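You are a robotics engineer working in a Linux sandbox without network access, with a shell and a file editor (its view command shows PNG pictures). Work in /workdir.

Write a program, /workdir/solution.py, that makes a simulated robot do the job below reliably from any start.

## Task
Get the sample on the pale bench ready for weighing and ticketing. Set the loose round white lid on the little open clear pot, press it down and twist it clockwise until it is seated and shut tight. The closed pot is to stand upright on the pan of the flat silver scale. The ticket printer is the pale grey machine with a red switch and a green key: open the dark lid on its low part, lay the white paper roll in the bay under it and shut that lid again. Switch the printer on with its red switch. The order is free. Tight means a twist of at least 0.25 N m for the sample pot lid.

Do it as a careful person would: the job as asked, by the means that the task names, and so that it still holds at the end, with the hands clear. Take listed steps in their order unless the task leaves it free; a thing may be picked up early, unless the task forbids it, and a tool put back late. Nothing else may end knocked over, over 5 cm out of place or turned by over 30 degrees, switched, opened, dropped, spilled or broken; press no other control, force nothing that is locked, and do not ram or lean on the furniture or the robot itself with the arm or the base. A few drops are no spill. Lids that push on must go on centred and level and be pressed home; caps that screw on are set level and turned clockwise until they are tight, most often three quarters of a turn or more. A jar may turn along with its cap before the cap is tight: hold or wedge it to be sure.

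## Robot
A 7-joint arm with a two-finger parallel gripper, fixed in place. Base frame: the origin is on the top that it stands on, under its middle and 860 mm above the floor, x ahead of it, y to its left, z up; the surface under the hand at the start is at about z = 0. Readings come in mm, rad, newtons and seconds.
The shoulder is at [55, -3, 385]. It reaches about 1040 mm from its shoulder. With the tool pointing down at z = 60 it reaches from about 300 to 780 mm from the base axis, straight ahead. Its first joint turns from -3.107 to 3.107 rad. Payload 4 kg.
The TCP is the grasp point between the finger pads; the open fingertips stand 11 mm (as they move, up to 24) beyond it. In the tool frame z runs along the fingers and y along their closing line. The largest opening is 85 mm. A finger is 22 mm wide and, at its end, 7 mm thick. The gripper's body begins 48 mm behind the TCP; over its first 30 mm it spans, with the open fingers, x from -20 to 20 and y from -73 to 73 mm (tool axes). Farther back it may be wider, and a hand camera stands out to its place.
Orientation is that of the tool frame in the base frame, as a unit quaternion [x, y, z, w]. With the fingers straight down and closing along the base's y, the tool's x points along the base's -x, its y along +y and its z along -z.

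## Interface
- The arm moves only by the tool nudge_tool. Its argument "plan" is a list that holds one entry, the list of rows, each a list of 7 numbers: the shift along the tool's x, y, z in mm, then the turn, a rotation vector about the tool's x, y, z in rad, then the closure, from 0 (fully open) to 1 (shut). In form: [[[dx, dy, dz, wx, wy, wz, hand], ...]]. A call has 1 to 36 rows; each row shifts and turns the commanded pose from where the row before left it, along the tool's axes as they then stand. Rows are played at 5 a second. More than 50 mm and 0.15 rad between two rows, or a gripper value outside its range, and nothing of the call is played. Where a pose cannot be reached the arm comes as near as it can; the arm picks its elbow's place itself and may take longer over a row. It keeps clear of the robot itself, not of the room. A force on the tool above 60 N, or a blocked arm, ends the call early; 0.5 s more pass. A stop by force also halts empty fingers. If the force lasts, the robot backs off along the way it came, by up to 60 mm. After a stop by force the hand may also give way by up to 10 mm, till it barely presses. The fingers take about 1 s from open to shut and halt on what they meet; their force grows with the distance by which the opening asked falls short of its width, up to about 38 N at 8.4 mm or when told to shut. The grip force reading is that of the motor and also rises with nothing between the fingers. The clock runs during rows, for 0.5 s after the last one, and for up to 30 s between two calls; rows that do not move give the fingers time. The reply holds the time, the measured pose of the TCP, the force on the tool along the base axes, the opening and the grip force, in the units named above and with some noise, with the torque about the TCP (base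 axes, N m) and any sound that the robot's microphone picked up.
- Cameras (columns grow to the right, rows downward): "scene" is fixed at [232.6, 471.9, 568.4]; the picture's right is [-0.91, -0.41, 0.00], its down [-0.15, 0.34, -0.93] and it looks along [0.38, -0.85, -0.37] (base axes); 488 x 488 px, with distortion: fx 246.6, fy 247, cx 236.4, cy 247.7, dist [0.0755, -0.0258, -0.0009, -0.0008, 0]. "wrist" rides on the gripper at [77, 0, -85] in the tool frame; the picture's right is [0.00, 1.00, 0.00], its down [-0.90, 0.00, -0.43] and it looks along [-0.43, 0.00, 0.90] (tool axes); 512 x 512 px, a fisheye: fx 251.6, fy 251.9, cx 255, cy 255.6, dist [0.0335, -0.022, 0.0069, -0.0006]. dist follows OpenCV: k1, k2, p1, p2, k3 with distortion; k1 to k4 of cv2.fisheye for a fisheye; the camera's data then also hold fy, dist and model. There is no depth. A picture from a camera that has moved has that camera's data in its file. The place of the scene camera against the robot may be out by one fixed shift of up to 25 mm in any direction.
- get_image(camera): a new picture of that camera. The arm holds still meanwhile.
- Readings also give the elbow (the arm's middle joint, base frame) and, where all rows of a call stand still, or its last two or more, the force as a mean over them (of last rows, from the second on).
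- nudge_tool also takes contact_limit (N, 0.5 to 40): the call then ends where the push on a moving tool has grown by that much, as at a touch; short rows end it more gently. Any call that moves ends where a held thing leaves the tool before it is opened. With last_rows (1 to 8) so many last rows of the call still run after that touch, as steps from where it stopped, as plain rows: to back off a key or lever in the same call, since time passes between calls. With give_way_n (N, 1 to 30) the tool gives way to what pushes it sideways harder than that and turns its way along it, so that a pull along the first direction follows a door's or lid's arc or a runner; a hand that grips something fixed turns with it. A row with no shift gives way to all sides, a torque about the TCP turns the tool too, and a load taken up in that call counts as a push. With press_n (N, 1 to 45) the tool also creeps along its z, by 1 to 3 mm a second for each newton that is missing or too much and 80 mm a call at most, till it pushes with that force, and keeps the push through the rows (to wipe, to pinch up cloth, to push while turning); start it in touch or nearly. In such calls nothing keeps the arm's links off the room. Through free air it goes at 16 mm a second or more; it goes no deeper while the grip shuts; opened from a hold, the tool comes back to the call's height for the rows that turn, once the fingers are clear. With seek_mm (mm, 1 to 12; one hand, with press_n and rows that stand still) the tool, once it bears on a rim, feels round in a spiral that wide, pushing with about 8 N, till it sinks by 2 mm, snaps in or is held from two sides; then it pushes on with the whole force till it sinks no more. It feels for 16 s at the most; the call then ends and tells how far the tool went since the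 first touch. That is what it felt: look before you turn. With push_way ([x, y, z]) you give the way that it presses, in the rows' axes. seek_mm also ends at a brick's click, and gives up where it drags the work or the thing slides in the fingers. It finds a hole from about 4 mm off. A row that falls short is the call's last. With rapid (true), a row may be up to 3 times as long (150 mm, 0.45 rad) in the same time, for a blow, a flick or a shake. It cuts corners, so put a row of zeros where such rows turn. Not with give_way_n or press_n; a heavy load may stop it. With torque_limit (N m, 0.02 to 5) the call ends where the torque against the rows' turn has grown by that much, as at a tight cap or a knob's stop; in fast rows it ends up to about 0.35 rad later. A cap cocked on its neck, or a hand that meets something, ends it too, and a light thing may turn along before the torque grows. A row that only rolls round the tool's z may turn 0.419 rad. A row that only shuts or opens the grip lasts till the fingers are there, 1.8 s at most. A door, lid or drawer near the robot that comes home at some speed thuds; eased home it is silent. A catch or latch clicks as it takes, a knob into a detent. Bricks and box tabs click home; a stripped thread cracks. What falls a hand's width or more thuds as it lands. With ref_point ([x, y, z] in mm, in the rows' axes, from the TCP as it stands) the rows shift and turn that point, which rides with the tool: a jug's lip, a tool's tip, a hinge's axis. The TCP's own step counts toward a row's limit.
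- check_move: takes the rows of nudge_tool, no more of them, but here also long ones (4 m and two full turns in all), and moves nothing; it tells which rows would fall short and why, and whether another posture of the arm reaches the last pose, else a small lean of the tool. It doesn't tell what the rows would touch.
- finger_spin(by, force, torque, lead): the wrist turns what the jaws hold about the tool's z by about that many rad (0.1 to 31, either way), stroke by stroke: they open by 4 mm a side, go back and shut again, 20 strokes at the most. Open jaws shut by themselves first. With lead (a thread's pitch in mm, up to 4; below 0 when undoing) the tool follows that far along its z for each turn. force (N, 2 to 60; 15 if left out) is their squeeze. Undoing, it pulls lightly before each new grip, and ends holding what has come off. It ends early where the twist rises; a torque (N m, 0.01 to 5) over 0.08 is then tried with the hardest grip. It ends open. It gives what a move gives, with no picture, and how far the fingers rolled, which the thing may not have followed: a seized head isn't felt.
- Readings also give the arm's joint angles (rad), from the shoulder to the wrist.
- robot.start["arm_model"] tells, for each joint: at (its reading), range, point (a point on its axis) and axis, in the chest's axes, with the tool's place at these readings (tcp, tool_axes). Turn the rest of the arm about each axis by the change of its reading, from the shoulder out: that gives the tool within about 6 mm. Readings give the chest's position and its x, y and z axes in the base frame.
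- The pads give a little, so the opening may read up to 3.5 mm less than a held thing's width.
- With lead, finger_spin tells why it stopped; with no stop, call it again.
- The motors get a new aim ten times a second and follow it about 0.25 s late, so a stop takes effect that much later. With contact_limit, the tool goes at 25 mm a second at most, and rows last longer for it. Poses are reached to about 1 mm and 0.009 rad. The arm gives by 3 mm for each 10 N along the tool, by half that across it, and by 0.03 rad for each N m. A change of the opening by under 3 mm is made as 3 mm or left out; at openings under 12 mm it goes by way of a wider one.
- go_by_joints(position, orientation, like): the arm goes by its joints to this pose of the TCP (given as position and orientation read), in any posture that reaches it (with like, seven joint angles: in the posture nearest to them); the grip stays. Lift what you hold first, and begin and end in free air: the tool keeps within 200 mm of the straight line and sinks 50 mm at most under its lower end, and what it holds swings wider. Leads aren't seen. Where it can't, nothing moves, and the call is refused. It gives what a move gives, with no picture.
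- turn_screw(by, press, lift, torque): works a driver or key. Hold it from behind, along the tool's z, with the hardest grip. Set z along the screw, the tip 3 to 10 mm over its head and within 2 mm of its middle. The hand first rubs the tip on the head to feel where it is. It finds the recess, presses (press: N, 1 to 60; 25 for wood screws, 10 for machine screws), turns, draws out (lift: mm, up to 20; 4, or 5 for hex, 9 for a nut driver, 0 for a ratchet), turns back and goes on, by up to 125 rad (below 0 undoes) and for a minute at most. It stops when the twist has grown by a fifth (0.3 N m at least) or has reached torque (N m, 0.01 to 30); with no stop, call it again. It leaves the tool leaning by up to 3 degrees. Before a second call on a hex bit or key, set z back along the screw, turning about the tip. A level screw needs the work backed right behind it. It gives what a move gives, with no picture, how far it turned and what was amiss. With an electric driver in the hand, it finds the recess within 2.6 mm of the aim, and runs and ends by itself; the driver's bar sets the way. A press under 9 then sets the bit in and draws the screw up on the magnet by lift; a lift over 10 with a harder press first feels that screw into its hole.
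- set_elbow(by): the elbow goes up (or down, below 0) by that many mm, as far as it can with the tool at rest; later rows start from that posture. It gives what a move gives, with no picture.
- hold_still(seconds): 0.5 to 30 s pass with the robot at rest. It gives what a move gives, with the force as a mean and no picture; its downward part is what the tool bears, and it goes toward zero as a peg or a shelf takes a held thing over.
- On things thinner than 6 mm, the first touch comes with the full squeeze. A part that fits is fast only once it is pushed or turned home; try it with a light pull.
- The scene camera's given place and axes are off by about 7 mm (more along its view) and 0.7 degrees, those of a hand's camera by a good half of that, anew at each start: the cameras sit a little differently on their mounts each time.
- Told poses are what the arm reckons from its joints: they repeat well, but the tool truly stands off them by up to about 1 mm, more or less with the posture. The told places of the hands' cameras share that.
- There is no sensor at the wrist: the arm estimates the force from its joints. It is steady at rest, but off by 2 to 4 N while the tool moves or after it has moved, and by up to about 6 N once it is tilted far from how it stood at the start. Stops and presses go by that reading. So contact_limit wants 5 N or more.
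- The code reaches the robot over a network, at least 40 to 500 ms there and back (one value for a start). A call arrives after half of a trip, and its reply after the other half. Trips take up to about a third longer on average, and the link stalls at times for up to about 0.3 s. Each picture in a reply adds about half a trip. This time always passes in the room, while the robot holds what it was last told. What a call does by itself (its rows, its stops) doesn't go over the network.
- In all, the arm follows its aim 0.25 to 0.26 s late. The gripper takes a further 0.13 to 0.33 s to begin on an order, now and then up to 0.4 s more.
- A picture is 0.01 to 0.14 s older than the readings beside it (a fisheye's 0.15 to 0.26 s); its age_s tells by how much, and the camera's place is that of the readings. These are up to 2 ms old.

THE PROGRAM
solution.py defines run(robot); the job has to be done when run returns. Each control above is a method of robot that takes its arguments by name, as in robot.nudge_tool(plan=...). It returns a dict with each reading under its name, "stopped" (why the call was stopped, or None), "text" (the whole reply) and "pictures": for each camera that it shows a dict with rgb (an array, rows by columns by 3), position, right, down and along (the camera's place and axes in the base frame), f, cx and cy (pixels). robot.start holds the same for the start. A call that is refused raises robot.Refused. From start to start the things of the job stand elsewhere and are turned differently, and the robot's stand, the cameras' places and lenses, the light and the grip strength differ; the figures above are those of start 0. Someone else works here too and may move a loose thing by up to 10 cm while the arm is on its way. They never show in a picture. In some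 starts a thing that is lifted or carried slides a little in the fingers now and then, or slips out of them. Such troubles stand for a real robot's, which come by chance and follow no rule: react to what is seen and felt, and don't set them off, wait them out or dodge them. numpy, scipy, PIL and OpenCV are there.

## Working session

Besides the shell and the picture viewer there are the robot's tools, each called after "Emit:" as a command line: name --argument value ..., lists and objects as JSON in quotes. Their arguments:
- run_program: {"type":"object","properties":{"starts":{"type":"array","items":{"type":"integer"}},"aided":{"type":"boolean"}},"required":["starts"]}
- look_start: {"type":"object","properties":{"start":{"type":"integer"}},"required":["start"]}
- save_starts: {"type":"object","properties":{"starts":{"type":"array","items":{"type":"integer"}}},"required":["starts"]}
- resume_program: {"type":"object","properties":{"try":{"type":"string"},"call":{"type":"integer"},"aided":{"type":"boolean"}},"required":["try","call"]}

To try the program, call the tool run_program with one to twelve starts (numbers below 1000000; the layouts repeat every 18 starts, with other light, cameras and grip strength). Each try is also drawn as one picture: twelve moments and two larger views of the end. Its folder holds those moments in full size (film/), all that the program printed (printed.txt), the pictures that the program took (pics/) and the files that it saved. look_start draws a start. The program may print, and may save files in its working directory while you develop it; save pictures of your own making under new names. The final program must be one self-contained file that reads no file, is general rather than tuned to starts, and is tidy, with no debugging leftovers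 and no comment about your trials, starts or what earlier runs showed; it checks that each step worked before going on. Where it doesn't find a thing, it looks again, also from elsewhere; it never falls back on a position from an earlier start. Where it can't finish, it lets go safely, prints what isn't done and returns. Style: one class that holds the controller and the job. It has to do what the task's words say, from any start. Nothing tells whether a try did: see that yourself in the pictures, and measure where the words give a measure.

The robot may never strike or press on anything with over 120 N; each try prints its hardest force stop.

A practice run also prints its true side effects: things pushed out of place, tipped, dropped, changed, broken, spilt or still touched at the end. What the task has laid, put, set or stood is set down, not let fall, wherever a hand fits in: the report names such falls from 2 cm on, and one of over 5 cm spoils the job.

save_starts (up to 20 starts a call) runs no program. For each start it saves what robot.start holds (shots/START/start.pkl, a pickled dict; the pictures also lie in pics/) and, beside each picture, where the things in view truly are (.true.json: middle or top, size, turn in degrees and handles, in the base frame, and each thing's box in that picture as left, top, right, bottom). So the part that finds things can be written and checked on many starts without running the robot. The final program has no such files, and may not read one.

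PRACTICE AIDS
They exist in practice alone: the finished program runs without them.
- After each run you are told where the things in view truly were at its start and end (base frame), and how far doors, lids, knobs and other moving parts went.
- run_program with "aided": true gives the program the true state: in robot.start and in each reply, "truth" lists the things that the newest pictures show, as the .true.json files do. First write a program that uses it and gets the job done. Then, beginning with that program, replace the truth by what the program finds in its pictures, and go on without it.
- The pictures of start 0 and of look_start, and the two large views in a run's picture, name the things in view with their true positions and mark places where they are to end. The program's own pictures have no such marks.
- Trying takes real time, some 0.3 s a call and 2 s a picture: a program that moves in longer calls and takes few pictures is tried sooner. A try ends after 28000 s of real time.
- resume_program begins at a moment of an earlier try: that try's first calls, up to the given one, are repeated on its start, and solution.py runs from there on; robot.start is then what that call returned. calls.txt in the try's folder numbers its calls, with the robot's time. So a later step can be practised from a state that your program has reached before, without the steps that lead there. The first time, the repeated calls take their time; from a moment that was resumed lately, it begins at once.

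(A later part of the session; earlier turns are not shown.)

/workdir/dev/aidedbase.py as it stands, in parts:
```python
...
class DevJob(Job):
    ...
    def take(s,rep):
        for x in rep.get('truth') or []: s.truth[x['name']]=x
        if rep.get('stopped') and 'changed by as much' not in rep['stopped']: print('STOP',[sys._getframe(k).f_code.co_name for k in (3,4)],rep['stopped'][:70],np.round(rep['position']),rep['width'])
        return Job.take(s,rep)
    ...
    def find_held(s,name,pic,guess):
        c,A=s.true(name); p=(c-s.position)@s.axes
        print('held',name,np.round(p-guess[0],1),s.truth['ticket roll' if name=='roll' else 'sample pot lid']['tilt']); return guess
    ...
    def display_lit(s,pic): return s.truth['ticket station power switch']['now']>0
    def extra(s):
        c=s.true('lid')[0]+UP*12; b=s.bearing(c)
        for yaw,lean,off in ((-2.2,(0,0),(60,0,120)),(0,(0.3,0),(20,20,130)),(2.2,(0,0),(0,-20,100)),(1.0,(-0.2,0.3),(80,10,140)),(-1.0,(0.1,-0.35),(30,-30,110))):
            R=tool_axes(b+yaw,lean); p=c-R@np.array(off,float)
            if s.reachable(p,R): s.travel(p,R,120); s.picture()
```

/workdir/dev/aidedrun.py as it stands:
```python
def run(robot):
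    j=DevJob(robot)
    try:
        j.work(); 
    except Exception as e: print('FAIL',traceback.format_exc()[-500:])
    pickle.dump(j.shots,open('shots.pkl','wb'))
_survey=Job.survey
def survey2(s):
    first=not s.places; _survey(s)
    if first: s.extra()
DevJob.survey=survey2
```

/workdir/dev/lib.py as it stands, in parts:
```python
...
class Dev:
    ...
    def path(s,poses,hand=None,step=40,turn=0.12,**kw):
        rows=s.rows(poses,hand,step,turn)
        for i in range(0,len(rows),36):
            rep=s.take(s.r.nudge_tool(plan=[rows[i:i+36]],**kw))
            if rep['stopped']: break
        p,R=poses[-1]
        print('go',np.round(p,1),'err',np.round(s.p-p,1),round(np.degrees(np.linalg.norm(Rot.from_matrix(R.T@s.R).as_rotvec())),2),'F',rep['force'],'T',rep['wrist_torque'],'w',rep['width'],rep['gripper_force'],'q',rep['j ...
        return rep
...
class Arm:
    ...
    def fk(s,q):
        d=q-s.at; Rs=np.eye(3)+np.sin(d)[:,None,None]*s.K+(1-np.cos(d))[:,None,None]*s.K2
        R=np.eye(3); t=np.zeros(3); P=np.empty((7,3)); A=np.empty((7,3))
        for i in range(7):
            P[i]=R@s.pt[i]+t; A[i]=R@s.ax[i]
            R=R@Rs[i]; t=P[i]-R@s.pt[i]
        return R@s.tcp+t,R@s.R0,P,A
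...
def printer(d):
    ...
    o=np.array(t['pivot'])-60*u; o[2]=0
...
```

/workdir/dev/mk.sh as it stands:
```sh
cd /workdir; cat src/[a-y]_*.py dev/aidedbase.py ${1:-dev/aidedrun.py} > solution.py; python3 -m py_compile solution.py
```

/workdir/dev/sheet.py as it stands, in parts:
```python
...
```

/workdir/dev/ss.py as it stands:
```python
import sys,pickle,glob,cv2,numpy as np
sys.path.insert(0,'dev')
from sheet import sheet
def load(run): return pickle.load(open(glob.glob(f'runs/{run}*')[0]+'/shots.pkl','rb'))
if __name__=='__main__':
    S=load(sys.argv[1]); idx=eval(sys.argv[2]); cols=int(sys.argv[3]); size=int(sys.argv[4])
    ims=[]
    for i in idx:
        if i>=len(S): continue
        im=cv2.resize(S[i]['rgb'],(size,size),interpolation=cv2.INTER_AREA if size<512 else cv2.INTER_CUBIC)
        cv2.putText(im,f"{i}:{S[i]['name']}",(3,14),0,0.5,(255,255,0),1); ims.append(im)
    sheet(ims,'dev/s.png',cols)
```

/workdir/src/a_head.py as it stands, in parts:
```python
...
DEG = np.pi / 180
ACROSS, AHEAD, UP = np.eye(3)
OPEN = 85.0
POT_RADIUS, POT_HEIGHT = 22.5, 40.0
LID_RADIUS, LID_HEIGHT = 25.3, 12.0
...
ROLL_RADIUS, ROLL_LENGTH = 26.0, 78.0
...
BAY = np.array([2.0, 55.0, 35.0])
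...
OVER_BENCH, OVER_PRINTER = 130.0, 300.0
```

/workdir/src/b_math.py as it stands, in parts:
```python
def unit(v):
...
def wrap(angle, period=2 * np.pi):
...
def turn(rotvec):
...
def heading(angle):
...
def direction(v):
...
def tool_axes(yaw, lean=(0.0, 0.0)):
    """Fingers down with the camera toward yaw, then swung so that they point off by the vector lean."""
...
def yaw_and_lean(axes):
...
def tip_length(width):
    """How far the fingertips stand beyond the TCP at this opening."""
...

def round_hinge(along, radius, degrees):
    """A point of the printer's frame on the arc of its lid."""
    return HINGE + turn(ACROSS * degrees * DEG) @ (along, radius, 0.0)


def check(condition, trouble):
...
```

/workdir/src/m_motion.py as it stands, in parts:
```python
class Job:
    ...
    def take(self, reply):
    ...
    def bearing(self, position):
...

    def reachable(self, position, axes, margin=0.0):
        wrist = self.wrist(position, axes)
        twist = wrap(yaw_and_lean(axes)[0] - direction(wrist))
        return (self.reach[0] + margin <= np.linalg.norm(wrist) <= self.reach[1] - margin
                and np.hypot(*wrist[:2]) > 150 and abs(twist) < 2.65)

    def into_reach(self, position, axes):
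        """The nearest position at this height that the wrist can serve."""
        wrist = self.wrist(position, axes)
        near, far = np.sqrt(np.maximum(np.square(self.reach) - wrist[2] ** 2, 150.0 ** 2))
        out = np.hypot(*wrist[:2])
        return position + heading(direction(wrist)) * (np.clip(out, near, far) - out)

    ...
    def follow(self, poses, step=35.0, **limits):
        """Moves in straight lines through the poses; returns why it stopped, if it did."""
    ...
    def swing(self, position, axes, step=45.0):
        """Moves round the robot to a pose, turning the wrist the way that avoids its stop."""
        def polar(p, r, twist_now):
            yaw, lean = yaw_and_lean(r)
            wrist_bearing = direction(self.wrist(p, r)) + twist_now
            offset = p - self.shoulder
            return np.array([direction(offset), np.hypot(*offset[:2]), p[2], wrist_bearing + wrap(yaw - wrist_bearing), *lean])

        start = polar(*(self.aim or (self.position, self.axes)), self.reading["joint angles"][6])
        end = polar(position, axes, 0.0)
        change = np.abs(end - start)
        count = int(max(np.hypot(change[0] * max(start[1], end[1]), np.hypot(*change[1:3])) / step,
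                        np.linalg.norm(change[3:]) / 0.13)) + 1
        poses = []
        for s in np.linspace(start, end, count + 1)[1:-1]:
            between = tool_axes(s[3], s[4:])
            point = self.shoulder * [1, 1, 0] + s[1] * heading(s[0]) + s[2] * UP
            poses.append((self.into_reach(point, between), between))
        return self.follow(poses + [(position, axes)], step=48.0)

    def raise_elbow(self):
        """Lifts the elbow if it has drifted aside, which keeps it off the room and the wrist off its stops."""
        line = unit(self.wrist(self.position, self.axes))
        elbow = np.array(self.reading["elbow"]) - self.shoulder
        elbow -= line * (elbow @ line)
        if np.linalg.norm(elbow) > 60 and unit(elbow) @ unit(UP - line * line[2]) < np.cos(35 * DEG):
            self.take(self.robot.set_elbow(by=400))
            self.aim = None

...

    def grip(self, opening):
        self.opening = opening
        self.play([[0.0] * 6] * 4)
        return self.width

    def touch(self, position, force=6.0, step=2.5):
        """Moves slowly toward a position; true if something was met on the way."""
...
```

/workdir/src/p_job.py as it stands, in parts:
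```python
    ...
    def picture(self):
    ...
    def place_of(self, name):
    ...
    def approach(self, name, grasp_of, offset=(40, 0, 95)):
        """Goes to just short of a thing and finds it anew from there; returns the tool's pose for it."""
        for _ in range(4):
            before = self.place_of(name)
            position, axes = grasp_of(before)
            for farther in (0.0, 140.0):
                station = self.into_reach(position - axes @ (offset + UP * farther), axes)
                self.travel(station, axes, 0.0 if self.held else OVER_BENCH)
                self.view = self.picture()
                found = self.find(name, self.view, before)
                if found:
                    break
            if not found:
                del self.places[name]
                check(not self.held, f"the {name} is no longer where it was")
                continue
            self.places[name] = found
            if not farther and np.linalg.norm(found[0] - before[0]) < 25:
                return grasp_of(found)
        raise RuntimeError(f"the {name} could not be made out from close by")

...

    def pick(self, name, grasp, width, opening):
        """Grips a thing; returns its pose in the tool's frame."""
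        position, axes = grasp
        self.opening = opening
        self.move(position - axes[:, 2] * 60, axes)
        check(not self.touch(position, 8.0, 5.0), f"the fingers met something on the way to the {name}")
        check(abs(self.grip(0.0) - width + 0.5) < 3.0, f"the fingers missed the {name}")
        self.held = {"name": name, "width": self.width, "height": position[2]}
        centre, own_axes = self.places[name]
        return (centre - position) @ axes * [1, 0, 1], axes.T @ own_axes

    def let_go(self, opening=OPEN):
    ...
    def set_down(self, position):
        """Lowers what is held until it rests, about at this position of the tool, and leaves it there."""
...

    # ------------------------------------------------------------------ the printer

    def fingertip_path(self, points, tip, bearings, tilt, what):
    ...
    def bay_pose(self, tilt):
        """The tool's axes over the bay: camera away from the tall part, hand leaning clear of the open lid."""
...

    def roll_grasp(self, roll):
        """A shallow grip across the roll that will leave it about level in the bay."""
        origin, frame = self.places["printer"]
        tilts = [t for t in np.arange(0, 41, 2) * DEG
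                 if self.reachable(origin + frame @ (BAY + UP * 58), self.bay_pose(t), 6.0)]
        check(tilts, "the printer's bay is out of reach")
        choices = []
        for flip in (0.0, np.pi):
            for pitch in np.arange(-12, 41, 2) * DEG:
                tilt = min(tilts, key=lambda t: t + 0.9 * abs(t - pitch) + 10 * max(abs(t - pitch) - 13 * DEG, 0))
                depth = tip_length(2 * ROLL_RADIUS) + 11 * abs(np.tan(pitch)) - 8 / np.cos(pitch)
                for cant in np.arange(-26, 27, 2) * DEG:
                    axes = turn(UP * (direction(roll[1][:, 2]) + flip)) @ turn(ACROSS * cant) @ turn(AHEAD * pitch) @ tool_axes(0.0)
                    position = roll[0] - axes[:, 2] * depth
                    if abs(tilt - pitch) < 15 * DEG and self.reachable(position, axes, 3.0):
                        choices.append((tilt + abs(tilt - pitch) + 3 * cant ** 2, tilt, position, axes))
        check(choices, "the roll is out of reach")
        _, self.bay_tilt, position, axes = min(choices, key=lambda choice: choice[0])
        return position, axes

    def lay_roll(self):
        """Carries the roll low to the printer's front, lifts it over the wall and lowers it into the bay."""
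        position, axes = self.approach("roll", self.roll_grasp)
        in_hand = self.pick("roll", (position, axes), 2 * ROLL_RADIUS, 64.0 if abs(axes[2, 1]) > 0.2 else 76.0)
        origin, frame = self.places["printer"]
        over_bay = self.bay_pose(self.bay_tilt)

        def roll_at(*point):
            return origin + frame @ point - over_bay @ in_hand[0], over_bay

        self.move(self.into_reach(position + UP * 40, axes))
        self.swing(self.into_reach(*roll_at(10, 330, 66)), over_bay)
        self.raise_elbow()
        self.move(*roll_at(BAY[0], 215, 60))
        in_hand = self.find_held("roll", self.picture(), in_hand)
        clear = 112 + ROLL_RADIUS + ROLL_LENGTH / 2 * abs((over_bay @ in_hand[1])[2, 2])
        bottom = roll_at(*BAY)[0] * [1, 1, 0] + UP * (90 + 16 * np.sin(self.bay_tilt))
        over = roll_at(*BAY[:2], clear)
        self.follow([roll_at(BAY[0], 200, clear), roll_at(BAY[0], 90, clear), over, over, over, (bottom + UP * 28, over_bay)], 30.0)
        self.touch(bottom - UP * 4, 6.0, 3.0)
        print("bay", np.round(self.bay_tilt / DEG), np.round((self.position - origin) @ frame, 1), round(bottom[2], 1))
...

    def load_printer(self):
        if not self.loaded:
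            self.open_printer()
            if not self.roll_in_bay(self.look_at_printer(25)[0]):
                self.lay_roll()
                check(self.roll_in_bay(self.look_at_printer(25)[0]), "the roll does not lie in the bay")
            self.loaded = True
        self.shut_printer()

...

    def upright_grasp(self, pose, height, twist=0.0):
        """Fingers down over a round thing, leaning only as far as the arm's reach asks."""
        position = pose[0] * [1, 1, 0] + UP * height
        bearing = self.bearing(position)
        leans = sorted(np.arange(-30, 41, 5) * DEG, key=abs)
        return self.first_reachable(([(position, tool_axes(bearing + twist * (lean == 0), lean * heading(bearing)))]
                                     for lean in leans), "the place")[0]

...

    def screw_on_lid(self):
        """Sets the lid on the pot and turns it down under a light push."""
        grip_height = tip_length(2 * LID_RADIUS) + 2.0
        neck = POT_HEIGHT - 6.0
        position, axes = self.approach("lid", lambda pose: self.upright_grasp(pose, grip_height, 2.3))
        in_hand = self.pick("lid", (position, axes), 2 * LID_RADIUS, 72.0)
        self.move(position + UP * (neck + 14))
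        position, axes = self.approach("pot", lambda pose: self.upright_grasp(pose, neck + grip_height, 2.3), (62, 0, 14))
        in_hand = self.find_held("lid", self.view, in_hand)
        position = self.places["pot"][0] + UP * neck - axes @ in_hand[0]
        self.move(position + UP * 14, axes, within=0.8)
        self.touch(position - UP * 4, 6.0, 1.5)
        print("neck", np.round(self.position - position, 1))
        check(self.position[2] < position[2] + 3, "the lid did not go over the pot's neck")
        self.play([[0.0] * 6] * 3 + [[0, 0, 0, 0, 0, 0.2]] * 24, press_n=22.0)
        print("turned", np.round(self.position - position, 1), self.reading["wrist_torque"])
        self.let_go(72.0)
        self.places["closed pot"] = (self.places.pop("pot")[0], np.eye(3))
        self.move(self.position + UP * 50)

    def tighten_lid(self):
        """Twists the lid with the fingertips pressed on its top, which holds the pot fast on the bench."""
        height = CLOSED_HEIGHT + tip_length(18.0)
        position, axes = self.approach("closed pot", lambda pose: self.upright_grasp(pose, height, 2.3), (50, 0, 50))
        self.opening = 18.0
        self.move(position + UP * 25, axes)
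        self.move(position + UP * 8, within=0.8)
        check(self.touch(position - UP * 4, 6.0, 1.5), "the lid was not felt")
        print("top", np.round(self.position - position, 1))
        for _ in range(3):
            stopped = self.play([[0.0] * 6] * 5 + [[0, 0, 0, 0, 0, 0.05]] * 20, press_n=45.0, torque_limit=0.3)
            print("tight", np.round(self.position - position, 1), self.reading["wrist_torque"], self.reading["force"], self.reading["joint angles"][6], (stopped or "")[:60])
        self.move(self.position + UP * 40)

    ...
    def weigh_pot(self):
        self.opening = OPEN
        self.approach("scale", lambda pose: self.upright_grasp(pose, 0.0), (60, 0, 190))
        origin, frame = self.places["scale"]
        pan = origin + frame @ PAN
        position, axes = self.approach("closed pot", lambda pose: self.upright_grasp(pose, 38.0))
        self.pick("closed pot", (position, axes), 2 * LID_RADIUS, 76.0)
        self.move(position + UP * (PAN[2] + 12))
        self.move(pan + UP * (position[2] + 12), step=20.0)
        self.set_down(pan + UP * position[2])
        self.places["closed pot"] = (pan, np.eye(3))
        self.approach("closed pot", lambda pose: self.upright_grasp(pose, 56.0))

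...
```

```bash
cd /workdir; python3 - <<'E'
exec(open('dev/vis.py').read())
S=load('018_start9')
print([(i,s['name']) for i,s in enumerate(S)][:40])
for i,s in enumerate(S):
    if s['name']=='lid': print(i,s['truth']['sample pot lid']['centre'],'sample pot lid' in s['seen'],s['tool'][0])
E
python3 dev/ss.py 018_start9 "[0,1,2,12,13,14,15,16,17,18,19,20,21,22,23]" 5 360
```

```text
[(0, 'survey'), (1, 'survey'), (2, 'survey'), (3, 'survey'), (4, 'survey'), (5, 'extra'), (6, 'extra'), (7, 'extra'), (8, 'extra'), (9, 'extra'), (10, 'look_at_printer'), (11, 'look_at_printer'), (12, 'look_at_printer'), (13, 'roll'), (14, 'lay_roll'), (15, 'look_at_printer'), (16, 'look_at_printer'), (17, 'look_at_printer'), (18, 'look_at_printer'), (19, 'look_at_printer'), (20, 'pot'), (21, 'lid'), (22, 'lid'), (23, 'lid'), (24, 'lid'), (25, 'lid'), (26, 'scale'), (27, 'survey'), (28, 'survey'), (29, 'survey'), (30, 'survey'), (31, 'survey'), (32, 'survey'), (33, 'survey'), (34, 'survey'), (35, 'survey'), (36, 'survey'), (37, 'scale'), (38, 'survey'), (39, 'survey')]
21 [339.0, -467.0, 6.0] True [ 251.2 -385.2  130.3]
22 [339.0, -467.0, 6.0] True [ 251.8 -389.1  195.4]
23 [339.0, -467.0, 6.0] True [ 256.4 -387.9  252.7]
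24 [339.0, -467.0, 6.0] True [ 268.9 -383.1  291.2]
25 [339.0, -467.0, 6.0] True [ 278.5 -377.   323.3]
```

View /workdir/dev/s.png

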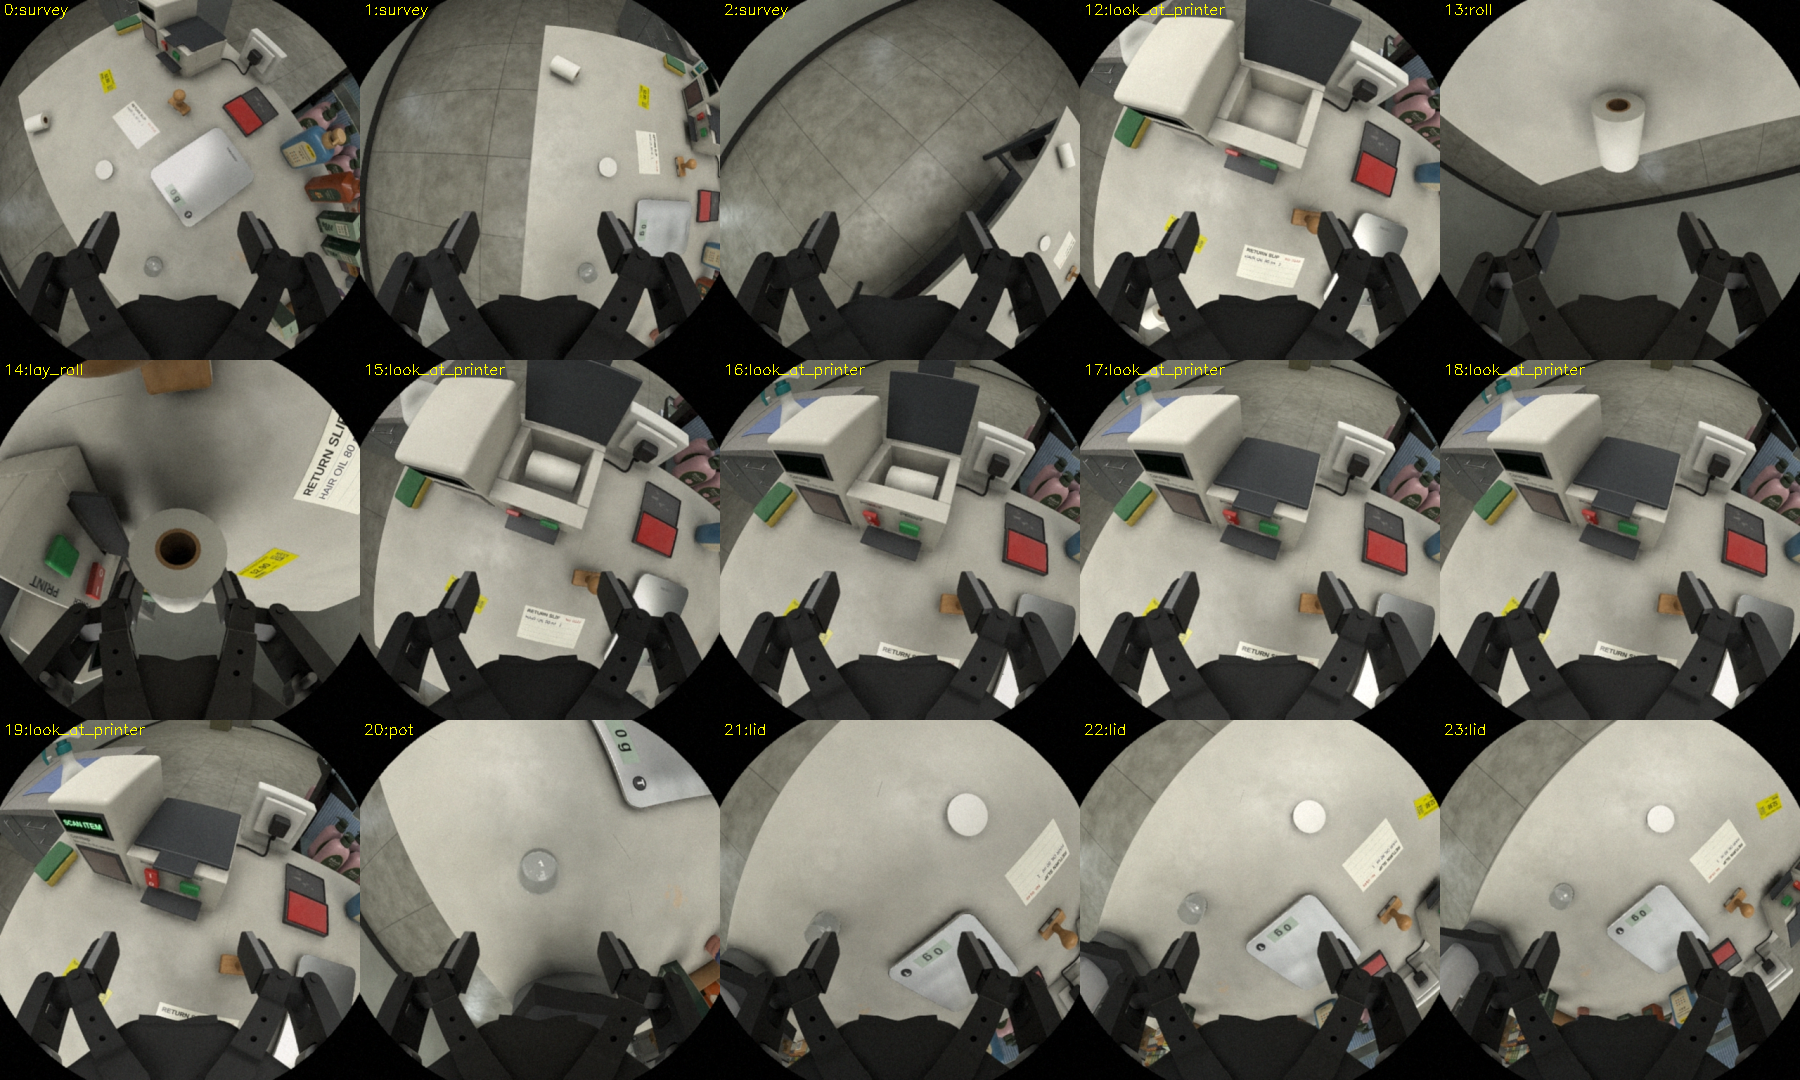

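```bash
cd /workdir; grep get_image runs/018_start9/calls.txt | sed -n '21,22p'; sed -n '108,126p' runs/018_start9/calls.txt | tr '\n' ';'
cat >> dev/aidedbase.py <<'E'
    def move(s,position,axes=None,step=35.0,within=2.0):
        ok=Job.move(s,position,axes,step,within)
        if not ok: print('SHORT',[sys._getframe(k).f_code.co_name for k in (1,2)],np.round(s.position-position),s.reading['joint angles'])
        return ok
E
```

```text
106 210.2 s get_image
121 237.1 s get_image
108 215.6 s nudge_tool;109 218.0 s nudge_tool;110 219.2 s nudge_tool;111 220.7 s nudge_tool;112 222.8 s nudge_tool;113 225.3 s nudge_tool;114 227.2 s nudge_tool;115 228.3 s nudge_tool;116 232.2 s nudge_tool;117 233.5 s set_elbow;118 234.6 s nudge_tool;119 235.6 s nudge_tool;120 236.7 s nudge_tool;121 237.1 s get_image;122 238.9 s nudge_tool;123 239.9 s nudge_tool;124 241.0 s nudge_tool;125 242.2 s nudge_tool;126 244.9 s nudge_tool;
```

```bash
cd /workdir; cat > dev/e4.py <<'E'
def run(robot):
    j=DevJob(robot)
    q=lambda t: print(t,np.round(j.position),j.reading['joint angles'],j.reading['elbow'],j.reading['text'][-200:] if t=='move' else '')
    q('start'); p=np.array([339,-467,23.]); R=tool_axes(j.bearing(p)+2.3); st=p-R@[40,0,95]
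    j.move(j.position*[1,1,0]+UP*130); q('up'); j.swing(st+UP*12,R); q('swing'); j.raise_elbow(); q('elbow'); j.follow([(st,R)]); q('move')
E
sh dev/mk.sh dev/e4.py
```

```text
(no output)
```

Emit:
resume_program --try "018_start9" --call 114 --aided true

```text
start 9: the program ran to its end; ended at 234 s after 4 calls; force stops 0; side effects: ticket roll was let fall 2 cm into its place; picture: runs/019_start9/film.png
truly, at the start (base frame, mm): sample pot middle [168.0, -250.0, 20.0], turned 99.0 degrees; check scale pan top [72.0, -508.0, 18.0], turned 135.0 degrees; ticket roll lid middle [172.0, -863.0, 110.0], turned to -0.0 degrees (shut 0.0, open 105.0); ticket roll middle [625.0, -576.0, 26.0], turned 15.0 degrees; ticket station power switch middle [247.0, -832.0, 72.0], turned to -8.0 degrees (shut -8.0, open 8.0)
truly, at the end (base frame, mm): sample pot middle [191.0, -278.0, 20.0], turned 99.0 degrees; check scale pan top [72.0, -508.0, 18.0], turned 135.0 degrees; ticket roll lid middle [171.0, -863.0, 110.0], turned to -0.0 degrees (shut 0.0, open 105.0); ticket roll bay top [167.0, -870.0, 35.0], turned 135.0 degrees; sample pot lid middle [339.0, -467.0, 6.0], turned 135.0 degrees; check scale tare button middle [107.0, -395.0, 19.0], slid to -0.0 (shut 0.0, open 2.0); check scale middle [85.0, -495.0, 9.0], turned 135.0 degrees; return slip card middle [286.0, -605.0, 0.0], turned 139.0 degrees; rubber stamp middle [177.0, -672.0, 39.0], turned 145.0 degrees; old yellow offer ticket middle [417.0, -742.0, 0.0], turned 123.0 degrees; green print key middle [207.0, -794.0, 73.0], slid to -0.0 (shut 0.0, open 4.0); ink pad middle [-28.0, -707.0, 8.0], turned 135.0 degrees
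truly, parts that move: ticket roll lid turns from 0 (shut) to 105 (open) degrees: -0 at the start, -0 to 104 on the way, -0 at the end; ticket station power switch turns from -8 (shut) to 8 (open) degrees: -8 at the start, -8 to 8 on the way, 8 at the end; check scale tare button slides from 0 (shut) to 2 (open) mm: -0 at the start, -0 to -0 on the way, -0 at the end; slate blue tester bottle pump slides from 0 (shut) to 8 (open) mm: -0 at the start, -0 to -0 on the way, -0 at the end; hair oil box flap turns from 0 (shut) to 160 (open) degrees: -0 at the start, -0 to -0 on the way, -0 at the end; green print key slides from 0 (shut) to 4 (open) mm: -0 at the start, -0 to -0 on the way, -0 at the end
start [ 190. -277.  105.] [-1.564, 0.735, -0.585, 2.316, -1.986, -0.414, 1.967] [55.9, -278.9, 699.0] 
up [ 190. -278.  130.] [-1.646, 0.689, -0.698, 2.3, -2.119, -0.496, 2.089] [33.0, -263.0, 711.9] 
swing [ 251. -387.  129.] [-1.82, 1.604, -1.745, 1.881, -1.592, -1.747, 3.056] [-56.9, -403.9, 376.9] 
elbow [ 251. -387.  129.] [-1.82, 1.602, -1.744, 1.881, -1.592, -1.747, 3.054] [-55.8, -405.1, 378.0] 
move [ 251. -386.  129.] [-1.82, 1.602, -1.744, 1.881, -1.592, -1.747, 3.054] [-55.8, -405.1, 378.0] e shoulder); short by 14.0 mm and 0.122 rad)
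joints allow a turn about the tool's z of: [6.109, 0.0]
chest position: [-0.1, -0.2, 384.9]
chest axes: [[1.0, 0.0, 0.0], [0.0, 1.0, 0.0], [0.0, 0.0, 1.0]]
```

```bash
cd /workdir; python3 - <<'E'
import pickle,numpy as np,sys
sys.path.insert(0,'dev')
from lib import Arm
from scipy.spatial.transform import Rotation as Rot
st=pickle.load(open('shots/0/start.pkl','rb')); A=Arm(st)
t,R,P,ax=A.fk(np.zeros(7)); np.set_printoptions(precision=2,suppress=True)
print(t);print(R);print(P);print(ax)
E
```

```text
[  60.14    1.16 1429.47]
[[-1. -0.  0.]
 [ 0. -1. -0.]
 [ 0. -0.  1.]]
[[  60.1    -0.1   256.5 ]
 [  60.1    -5.42  384.8 ]
 [  60.08  -11.82  595.19]
 [  60.09   -5.5   805.58]
 [  60.09    0.91 1014.  ]
 [  60.08    1.09 1119.97]
 [  60.11    1.19 1287.37]]
[[ 0.  0.  1.]
 [ 0.  1.  0.]
 [ 0. -0. -1.]
 [ 0.  1.  0.]
 [-0.  0. -1.]
 [ 0.  1.  0.]
 [-0.  0. -1.]]
```

```bash
cd /workdir; cat > dev/ed.py <<'E'
class Ed:
    def __init__(s,f): s.f=f; s.s=open(f).read()
    def rep(s,a,b):
        assert a in s.s,a
        s.s=s.s.replace(a,b); open(s.f,'w').write(s.s)
    def between(s,a,b,new):
        i=s.s.index(a); k=s.s.index(b,i+1) if b else len(s.s)
        s.s=s.s[:i]+new+s.s[k:]; open(s.f,'w').write(s.s)
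E
python3 - <<'E'
import sys; sys.path.insert(0,'dev')
from ed import Ed
e=Ed('src/m_motion.py')
e.between('    def reachable(','    def into_reach','''    def posture(self, position, axes):
        """The joint angles for a pose with the elbow straight up and the wrist unflipped."""
        wrist = self.wrist(position, axes)
        span = np.linalg.norm(wrist)
        bend = np.arccos(np.clip((span ** 2 - self.upper_arm ** 2 - self.forearm ** 2) / (2 * self.upper_arm * self.forearm), -1, 1))
        lift = np.arccos(wrist[2] / span) - np.arctan2(self.forearm * np.sin(bend), self.upper_arm + self.forearm * np.cos(bend))
        hand = (turn(UP * direction(wrist)) @ turn(AHEAD * (lift + bend))).T @ axes @ turn(UP * np.pi)
        roll = direction(hand[:, 2])
        roll = wrap(roll, np.pi) if abs(roll) > 2.2 else roll
        pitch = np.arctan2(hand[:, 2] @ heading(roll), hand[2, 2])
        twist = direction((turn(UP * roll) @ turn(AHEAD * pitch)).T @ hand[:, 0])
        return np.array([direction(wrist), lift, 0.0, bend, -roll, pitch, -twist])

    def reachable(self, position, axes, margin=0.0):
        wrist = self.wrist(position, axes)
        return (self.reach[0] + margin <= np.linalg.norm(wrist) <= self.reach[1] - margin
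                and abs(wrap(yaw_and_lean(axes)[0] - direction(wrist))) < 2.7
                and np.all(np.abs(self.posture(position, axes)[5:]) < (1.95, 2.85)))

''')
e.rep('''        start = polar(*(self.aim or (self.position, self.axes)), self.reading["joint angles"][6])
''','''        roll, pitch, twist = self.reading["joint angles"][4:]
        start = polar(*(self.aim or (self.position, self.axes)), twist + roll * np.cos(pitch))
''')
e.between('    def raise_elbow(','    def grip','''    def straighten(self, position, axes):
        """Brings the arm back to its plain posture at this pose if its elbow has drifted or its wrist has flipped."""
        line = unit(self.wrist(self.position, self.axes))
        elbow = np.array(self.reading["elbow"]) - self.shoulder
        elbow -= line * (elbow @ line)
        if np.linalg.norm(elbow) > 60 and unit(elbow) @ unit(UP - line * line[2]) < np.cos(25 * DEG):
            self.take(self.robot.set_elbow(by=400))
            self.aim = None
        if np.abs(self.reading["joint angles"] - self.posture(position, axes)).max() > 1.2:
            lift = UP * max(0.0, OVER_BENCH - min(position[2], self.position[2]))
            self.follow([(self.into_reach(self.position + lift, self.axes), self.axes)])
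            position = self.into_reach(position + lift, axes)
            self.take(self.robot.go_by_joints(position=position.tolist(), like=self.posture(position, axes).tolist(),
                                              orientation=Rotation.from_matrix(axes).as_quat().tolist()))
            self.aim = None

    def travel(self, position, axes, height):
        """Goes to a pose by way of a clear height."""
        if self.position[2] < height - 5:
            self.follow([(self.into_reach(self.position + UP * (height - self.position[2]), self.axes), self.axes)])
        self.straighten(self.position, self.axes)
        above = self.into_reach(position + UP * max(0.0, height - position[2]), axes)
        self.swing(above, axes)
        self.straighten(above, axes)
        check(self.move(position, axes), "the arm fell short of its goal")

''')
e=Ed('src/b_math.py')
e.rep('''

def round_hinge''','''

def hand_points(width):
    """Corners of the fingers, knuckles, body and camera in the tool's frame."""
    half, tip = width / 2, tip_length(width)
    corners = [(11, half, tip), (11, half + 8, tip), (9, half + 14, tip - 8), (9, half + 14, tip - 26), (14, half + 32, tip - 48),
               (20, 70, -80), (34, 34, -110), (34, 34, -170), (34, 34, -240)]
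    camera = [(95, y, z) for y in (-45, 0, 45) for z in (-75, -100)]
    return np.array([(a * x, b * y, z) for x, y, z in corners for a in (-1, 1) for b in (-1, 1)] + camera, float)


def round_hinge''')
e=Ed('src/a_head.py')
e.rep('''
OVER_BENCH''','''BULK = {"printer": [((-66, -5, 0), (190, 146, 113)), ((68, -5, 0), (190, 138, 190)), ((-45, 130, 0), (48, 166, 37))],
        "scale": [((-85, -110, 0), (85, 110, 22))],
        "pot": [((-23, -23, 0), (23, 23, 40))]}

OVER_BENCH''')
e=Ed('src/p_job.py')
e.rep('''    # ------------------------------------------------------------------ the printer
''','''    def hand_fits(self, position, axes, opening):
        """Whether the hand at this pose keeps off the bench and off the things that are known to stand on it."""
        points = hand_points(opening) @ axes.T + position
        for name in BULK.keys() & self.places.keys():
            local = (points - self.places[name][0]) @ self.places[name][1]
            if any(np.all((local > np.subtract(low, 7)) & (local < np.add(high, 7)), axis=1).any() for low, high in BULK[name]):
                return False
        return points[:, 2].min() > 2

    # ------------------------------------------------------------------ the printer
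''')
e.between('    def roll_grasp(','    def load_printer','''    def roll_grasp(self, roll):
        """A shallow grip across the roll that will leave it about level in the bay; failing that, a grip on its ends."""
        origin, frame = self.places["printer"]
        tilts = [t for t in np.arange(0, 41, 2) * DEG if self.reachable(origin + frame @ (BAY + UP * 58), self.bay_pose(t), 3.0)]
        check(tilts, "the printer's bay is out of reach")
        choices = []
        for flip in (0.0, np.pi):
            along = turn(UP * (direction(roll[1][:, 2]) + flip))
            for pitch in np.arange(-12, 41, 2) * DEG:
                tilt = min(tilts, key=lambda t: t + 0.9 * abs(t - pitch) + 10 * max(abs(t - pitch) - 13 * DEG, 0))
                depth = tip_length(2 * ROLL_RADIUS) + 11 * abs(np.tan(pitch)) - 7.5 / np.cos(pitch)
                for cant in np.arange(-26, 27, 2) * DEG if abs(tilt - pitch) < 15 * DEG else ():
                    axes = along @ turn(ACROSS * cant) @ turn(AHEAD * pitch) @ tool_axes(0.0)
                    cost = tilt + abs(tilt - pitch) + 3 * cant ** 2
                    choices.append((cost, tilt, roll[0] - axes[:, 2] * depth, axes, 64.0 if abs(cant) > 0.2 else 72.0))
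            for cant in np.arange(-60, 61, 5) * DEG:
                choices.append((9 + abs(cant), None, roll[0], along @ turn(ACROSS * cant) @ tool_axes(np.pi / 2), OPEN))
        for _, self.bay_tilt, position, axes, opening in sorted(choices, key=lambda choice: choice[0]):
            if self.reachable(position, axes, 3.0) and self.hand_fits(position, axes, opening):
                return position, axes, opening
        raise RuntimeError("the hand cannot get at the roll")

    def bring_roll_out(self, grasp):
        """Takes an awkwardly lying roll by its ends to the free bench before the printer."""
        self.pick("roll", grasp, ROLL_LENGTH)
        origin, frame = self.places["printer"]
        axes = grasp[1]
        spot = self.into_reach(origin + frame @ (10, 330, ROLL_RADIUS), tool_axes(0.0))
        self.move(grasp[0] + UP * 5)
        self.move(spot + UP * 6, step=25.0)
        self.set_down(spot)

    def lay_roll(self):
        """Carries the roll low to the printer's front, lifts it over the wall and lowers it into the bay."""
        grasp = self.approach("roll", self.roll_grasp)
        if self.bay_tilt is None:
            self.bring_roll_out(grasp)
            grasp = self.approach("roll", self.roll_grasp)
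            check(self.bay_tilt is not None, "the roll still lies awkwardly")
        in_hand = self.pick("roll", grasp, 2 * ROLL_RADIUS)
        origin, frame = self.places["printer"]
        over_bay = self.bay_pose(self.bay_tilt)

        def roll_at(*point):
            return origin + frame @ point - over_bay @ in_hand[0], over_bay

        self.move(self.into_reach(grasp[0] + UP * 44, grasp[1]))
        self.travel(self.into_reach(*roll_at(10, 310, 70)), over_bay, 0.0)
        in_hand = self.find_held("roll", self.picture(), in_hand)
        clear = 113 + ROLL_RADIUS + ROLL_LENGTH / 2 * abs((over_bay @ in_hand[1])[2, 2])
        bottom = roll_at(*BAY)[0] * [1, 1, 0] + UP * (90 + 16 * np.sin(self.bay_tilt))
        over = roll_at(*BAY[:2], clear)
        self.follow([roll_at(BAY[0], 200, clear), roll_at(BAY[0], 80, clear), over, over, (bottom + UP * 28, over_bay)], 32.0)
        self.touch(bottom - UP * 4, 6.0, 3.0)
        print("bay", np.round(self.bay_tilt / DEG), np.round((self.position - origin) @ frame, 1), round(bottom[2], 1))
        check(self.position[2] < bottom[2] + 10, "the roll met the bay's rim")
        self.move(self.position + UP * 1.0)
        self.let_go(2 * ROLL_RADIUS + 4.5)
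        self.move(self.position + UP * 100 + frame[:, 1] * 3, step=15.0)

''')
e.rep('''        axes = grasp[1]
        spot =''','''        spot =''')
e.rep('''            position, axes = grasp_of(before)
''','''            position, axes, _ = grasp_of(before)
''')
e.rep('''    def pick(self, name, grasp, width, opening):
        """Grips a thing; returns its pose in the tool's frame."""
        position, axes = grasp
        self.opening = opening
        self.move(position - axes[:, 2] * 60, axes)
''','''    def pick(self, name, grasp, width):
        """Grips a thing; returns its pose in the tool's frame."""
        position, axes, self.opening = grasp
        check(self.move(position - axes[:, 2] * 60, axes), f"the arm fell short of the {name}")
''')
e.between('    def upright_grasp(','    def screw_on_lid','''    def upright_grasp(self, pose, height, twists=(0.0, 0.8, -0.8, 1.6)):
        """Fingers down over a round thing, leaning only as far as the arm's reach asks."""
        position = pose[0] * [1, 1, 0] + UP * (pose[0][2] + height)
        bearing = self.bearing(position)
        for lean in sorted(np.arange(-30, 41, 5) * DEG, key=abs):
            for twist in twists:
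                axes = tool_axes(bearing + twist, lean * heading(bearing))
                if self.reachable(position, axes):
                    return position, axes, 72.0
        raise RuntimeError("the place is out of reach")

    def roomy(self, position, margin=0.0):
        """Whether the upright hand can twist freely here, with its wrist well bent."""
        return 340 + margin < np.hypot(*(position - self.shoulder)[:2]) < self.reach[1] - 40 - margin

    def shift_pot(self):
        """Brings the open pot along the bench toward its lid, to where the hand can twist over it."""
        grasp = self.approach("pot", lambda pose: self.upright_grasp(pose, 34.0))
        way = (self.place_of("lid")[0] - grasp[0]) * [1, 1, 0]
        spots = [grasp[0] + unit(way) * d for d in np.arange(0, max(1, np.linalg.norm(way) - 90), 5)]
        self.pick("pot", grasp, 2 * POT_RADIUS)
        self.move(grasp[0] + UP * 6)
        self.set_down(next((spot for spot in spots if self.roomy(spot, 25.0)), spots[-1]))

''')
e.rep('''        position, axes = self.approach("lid", lambda pose: self.upright_grasp(pose, grip_height, 2.3))
        in_hand = self.pick("lid", (position, axes), 2 * LID_RADIUS, 72.0)
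        self.move(position + UP * (neck + 14))
        position, axes = self.approach("pot", lambda pose: self.upright_grasp(pose, neck + grip_height, 2.3), (62, 0, 14))
''','''        grasp = self.approach("lid", lambda pose: self.upright_grasp(pose, grip_height, [2.3]))
        in_hand = self.pick("lid", grasp, 2 * LID_RADIUS)
        self.move(grasp[0] + UP * (neck + 14))
        _, axes, _ = self.approach("pot", lambda pose: self.upright_grasp(pose, neck + grip_height, [2.3]), (62, 0, 14))
''')
e.rep('''        position, axes = self.approach("closed pot", lambda pose: self.upright_grasp(pose, height, 2.3), (50, 0, 50))''','''        position, axes, _ = self.approach("closed pot", lambda pose: self.upright_grasp(pose, height, [1.0]), (50, 0, 50))''')
e.rep('''        position, axes = self.approach("closed pot", lambda pose: self.upright_grasp(pose, 38.0))
        self.pick("closed pot", (position, axes), 2 * LID_RADIUS, 76.0)
''','''        grasp = self.approach("closed pot", lambda pose: self.upright_grasp(pose, 38.0))
        self.pick("closed pot", grasp, 2 * LID_RADIUS)
        position = grasp[0]
''')
e.rep("self.upright_grasp(pose, 56.0)","self.upright_grasp(pose, 38.0)")
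e.rep('''        print("neck", np.round(self.position - position, 1))''','''        print("neck", np.round(self.position - position, 1), self.rel())''')
e.rep('''        print("turned", np.round(self.position - position, 1), self.reading["wrist_torque"])''','''        print("turned", np.round(self.position - position, 1), self.reading["wrist_torque"][2], self.rel(), self.reading["joint angles"])''')
e.rep('''self.reading["wrist_torque"], self.reading["force"], self.reading["joint angles"][6], (stopped or "")[:60])''','''self.reading["wrist_torque"][2], self.reading["force"][2], self.rel(), (stopped or "")[11:30])''')
e.rep('''        print("top", np.round(self.position - position, 1))
''','')
e=Ed('dev/aidedbase.py')
e.rep("'changed by as much' not in rep['stopped']","'changed by as much' not in rep['stopped'] and 'torque grew' not in rep['stopped']")
e.rep("    def extra(s):","""    def rel(s):
        a,b=s.truth['sample pot'],s.truth['sample pot lid']; return int((b['yaw']-a['yaw'])%360),int(a['yaw'])
    def straighten(s,p,R):
        q=s.reading['joint angles']; t=s.reading['time_s']; Job.straighten(s,p,R)
        if np.abs(np.subtract(q,s.reading['joint angles'])).max()>1.0: print('reset',sys._getframe(2).f_code.co_name,np.round(q,1),np.round(s.reading['joint angles'],1),round(s.reading['time_s']-t,1))
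    def extra(s):""")
e.rep("if s.reachable(p,R): s.travel(p,R,120); s.picture()","if s.reachable(p,R,20): s.travel(p,R,120); s.picture()")
E
sh dev/mk.sh
```

```text
(no output)
```

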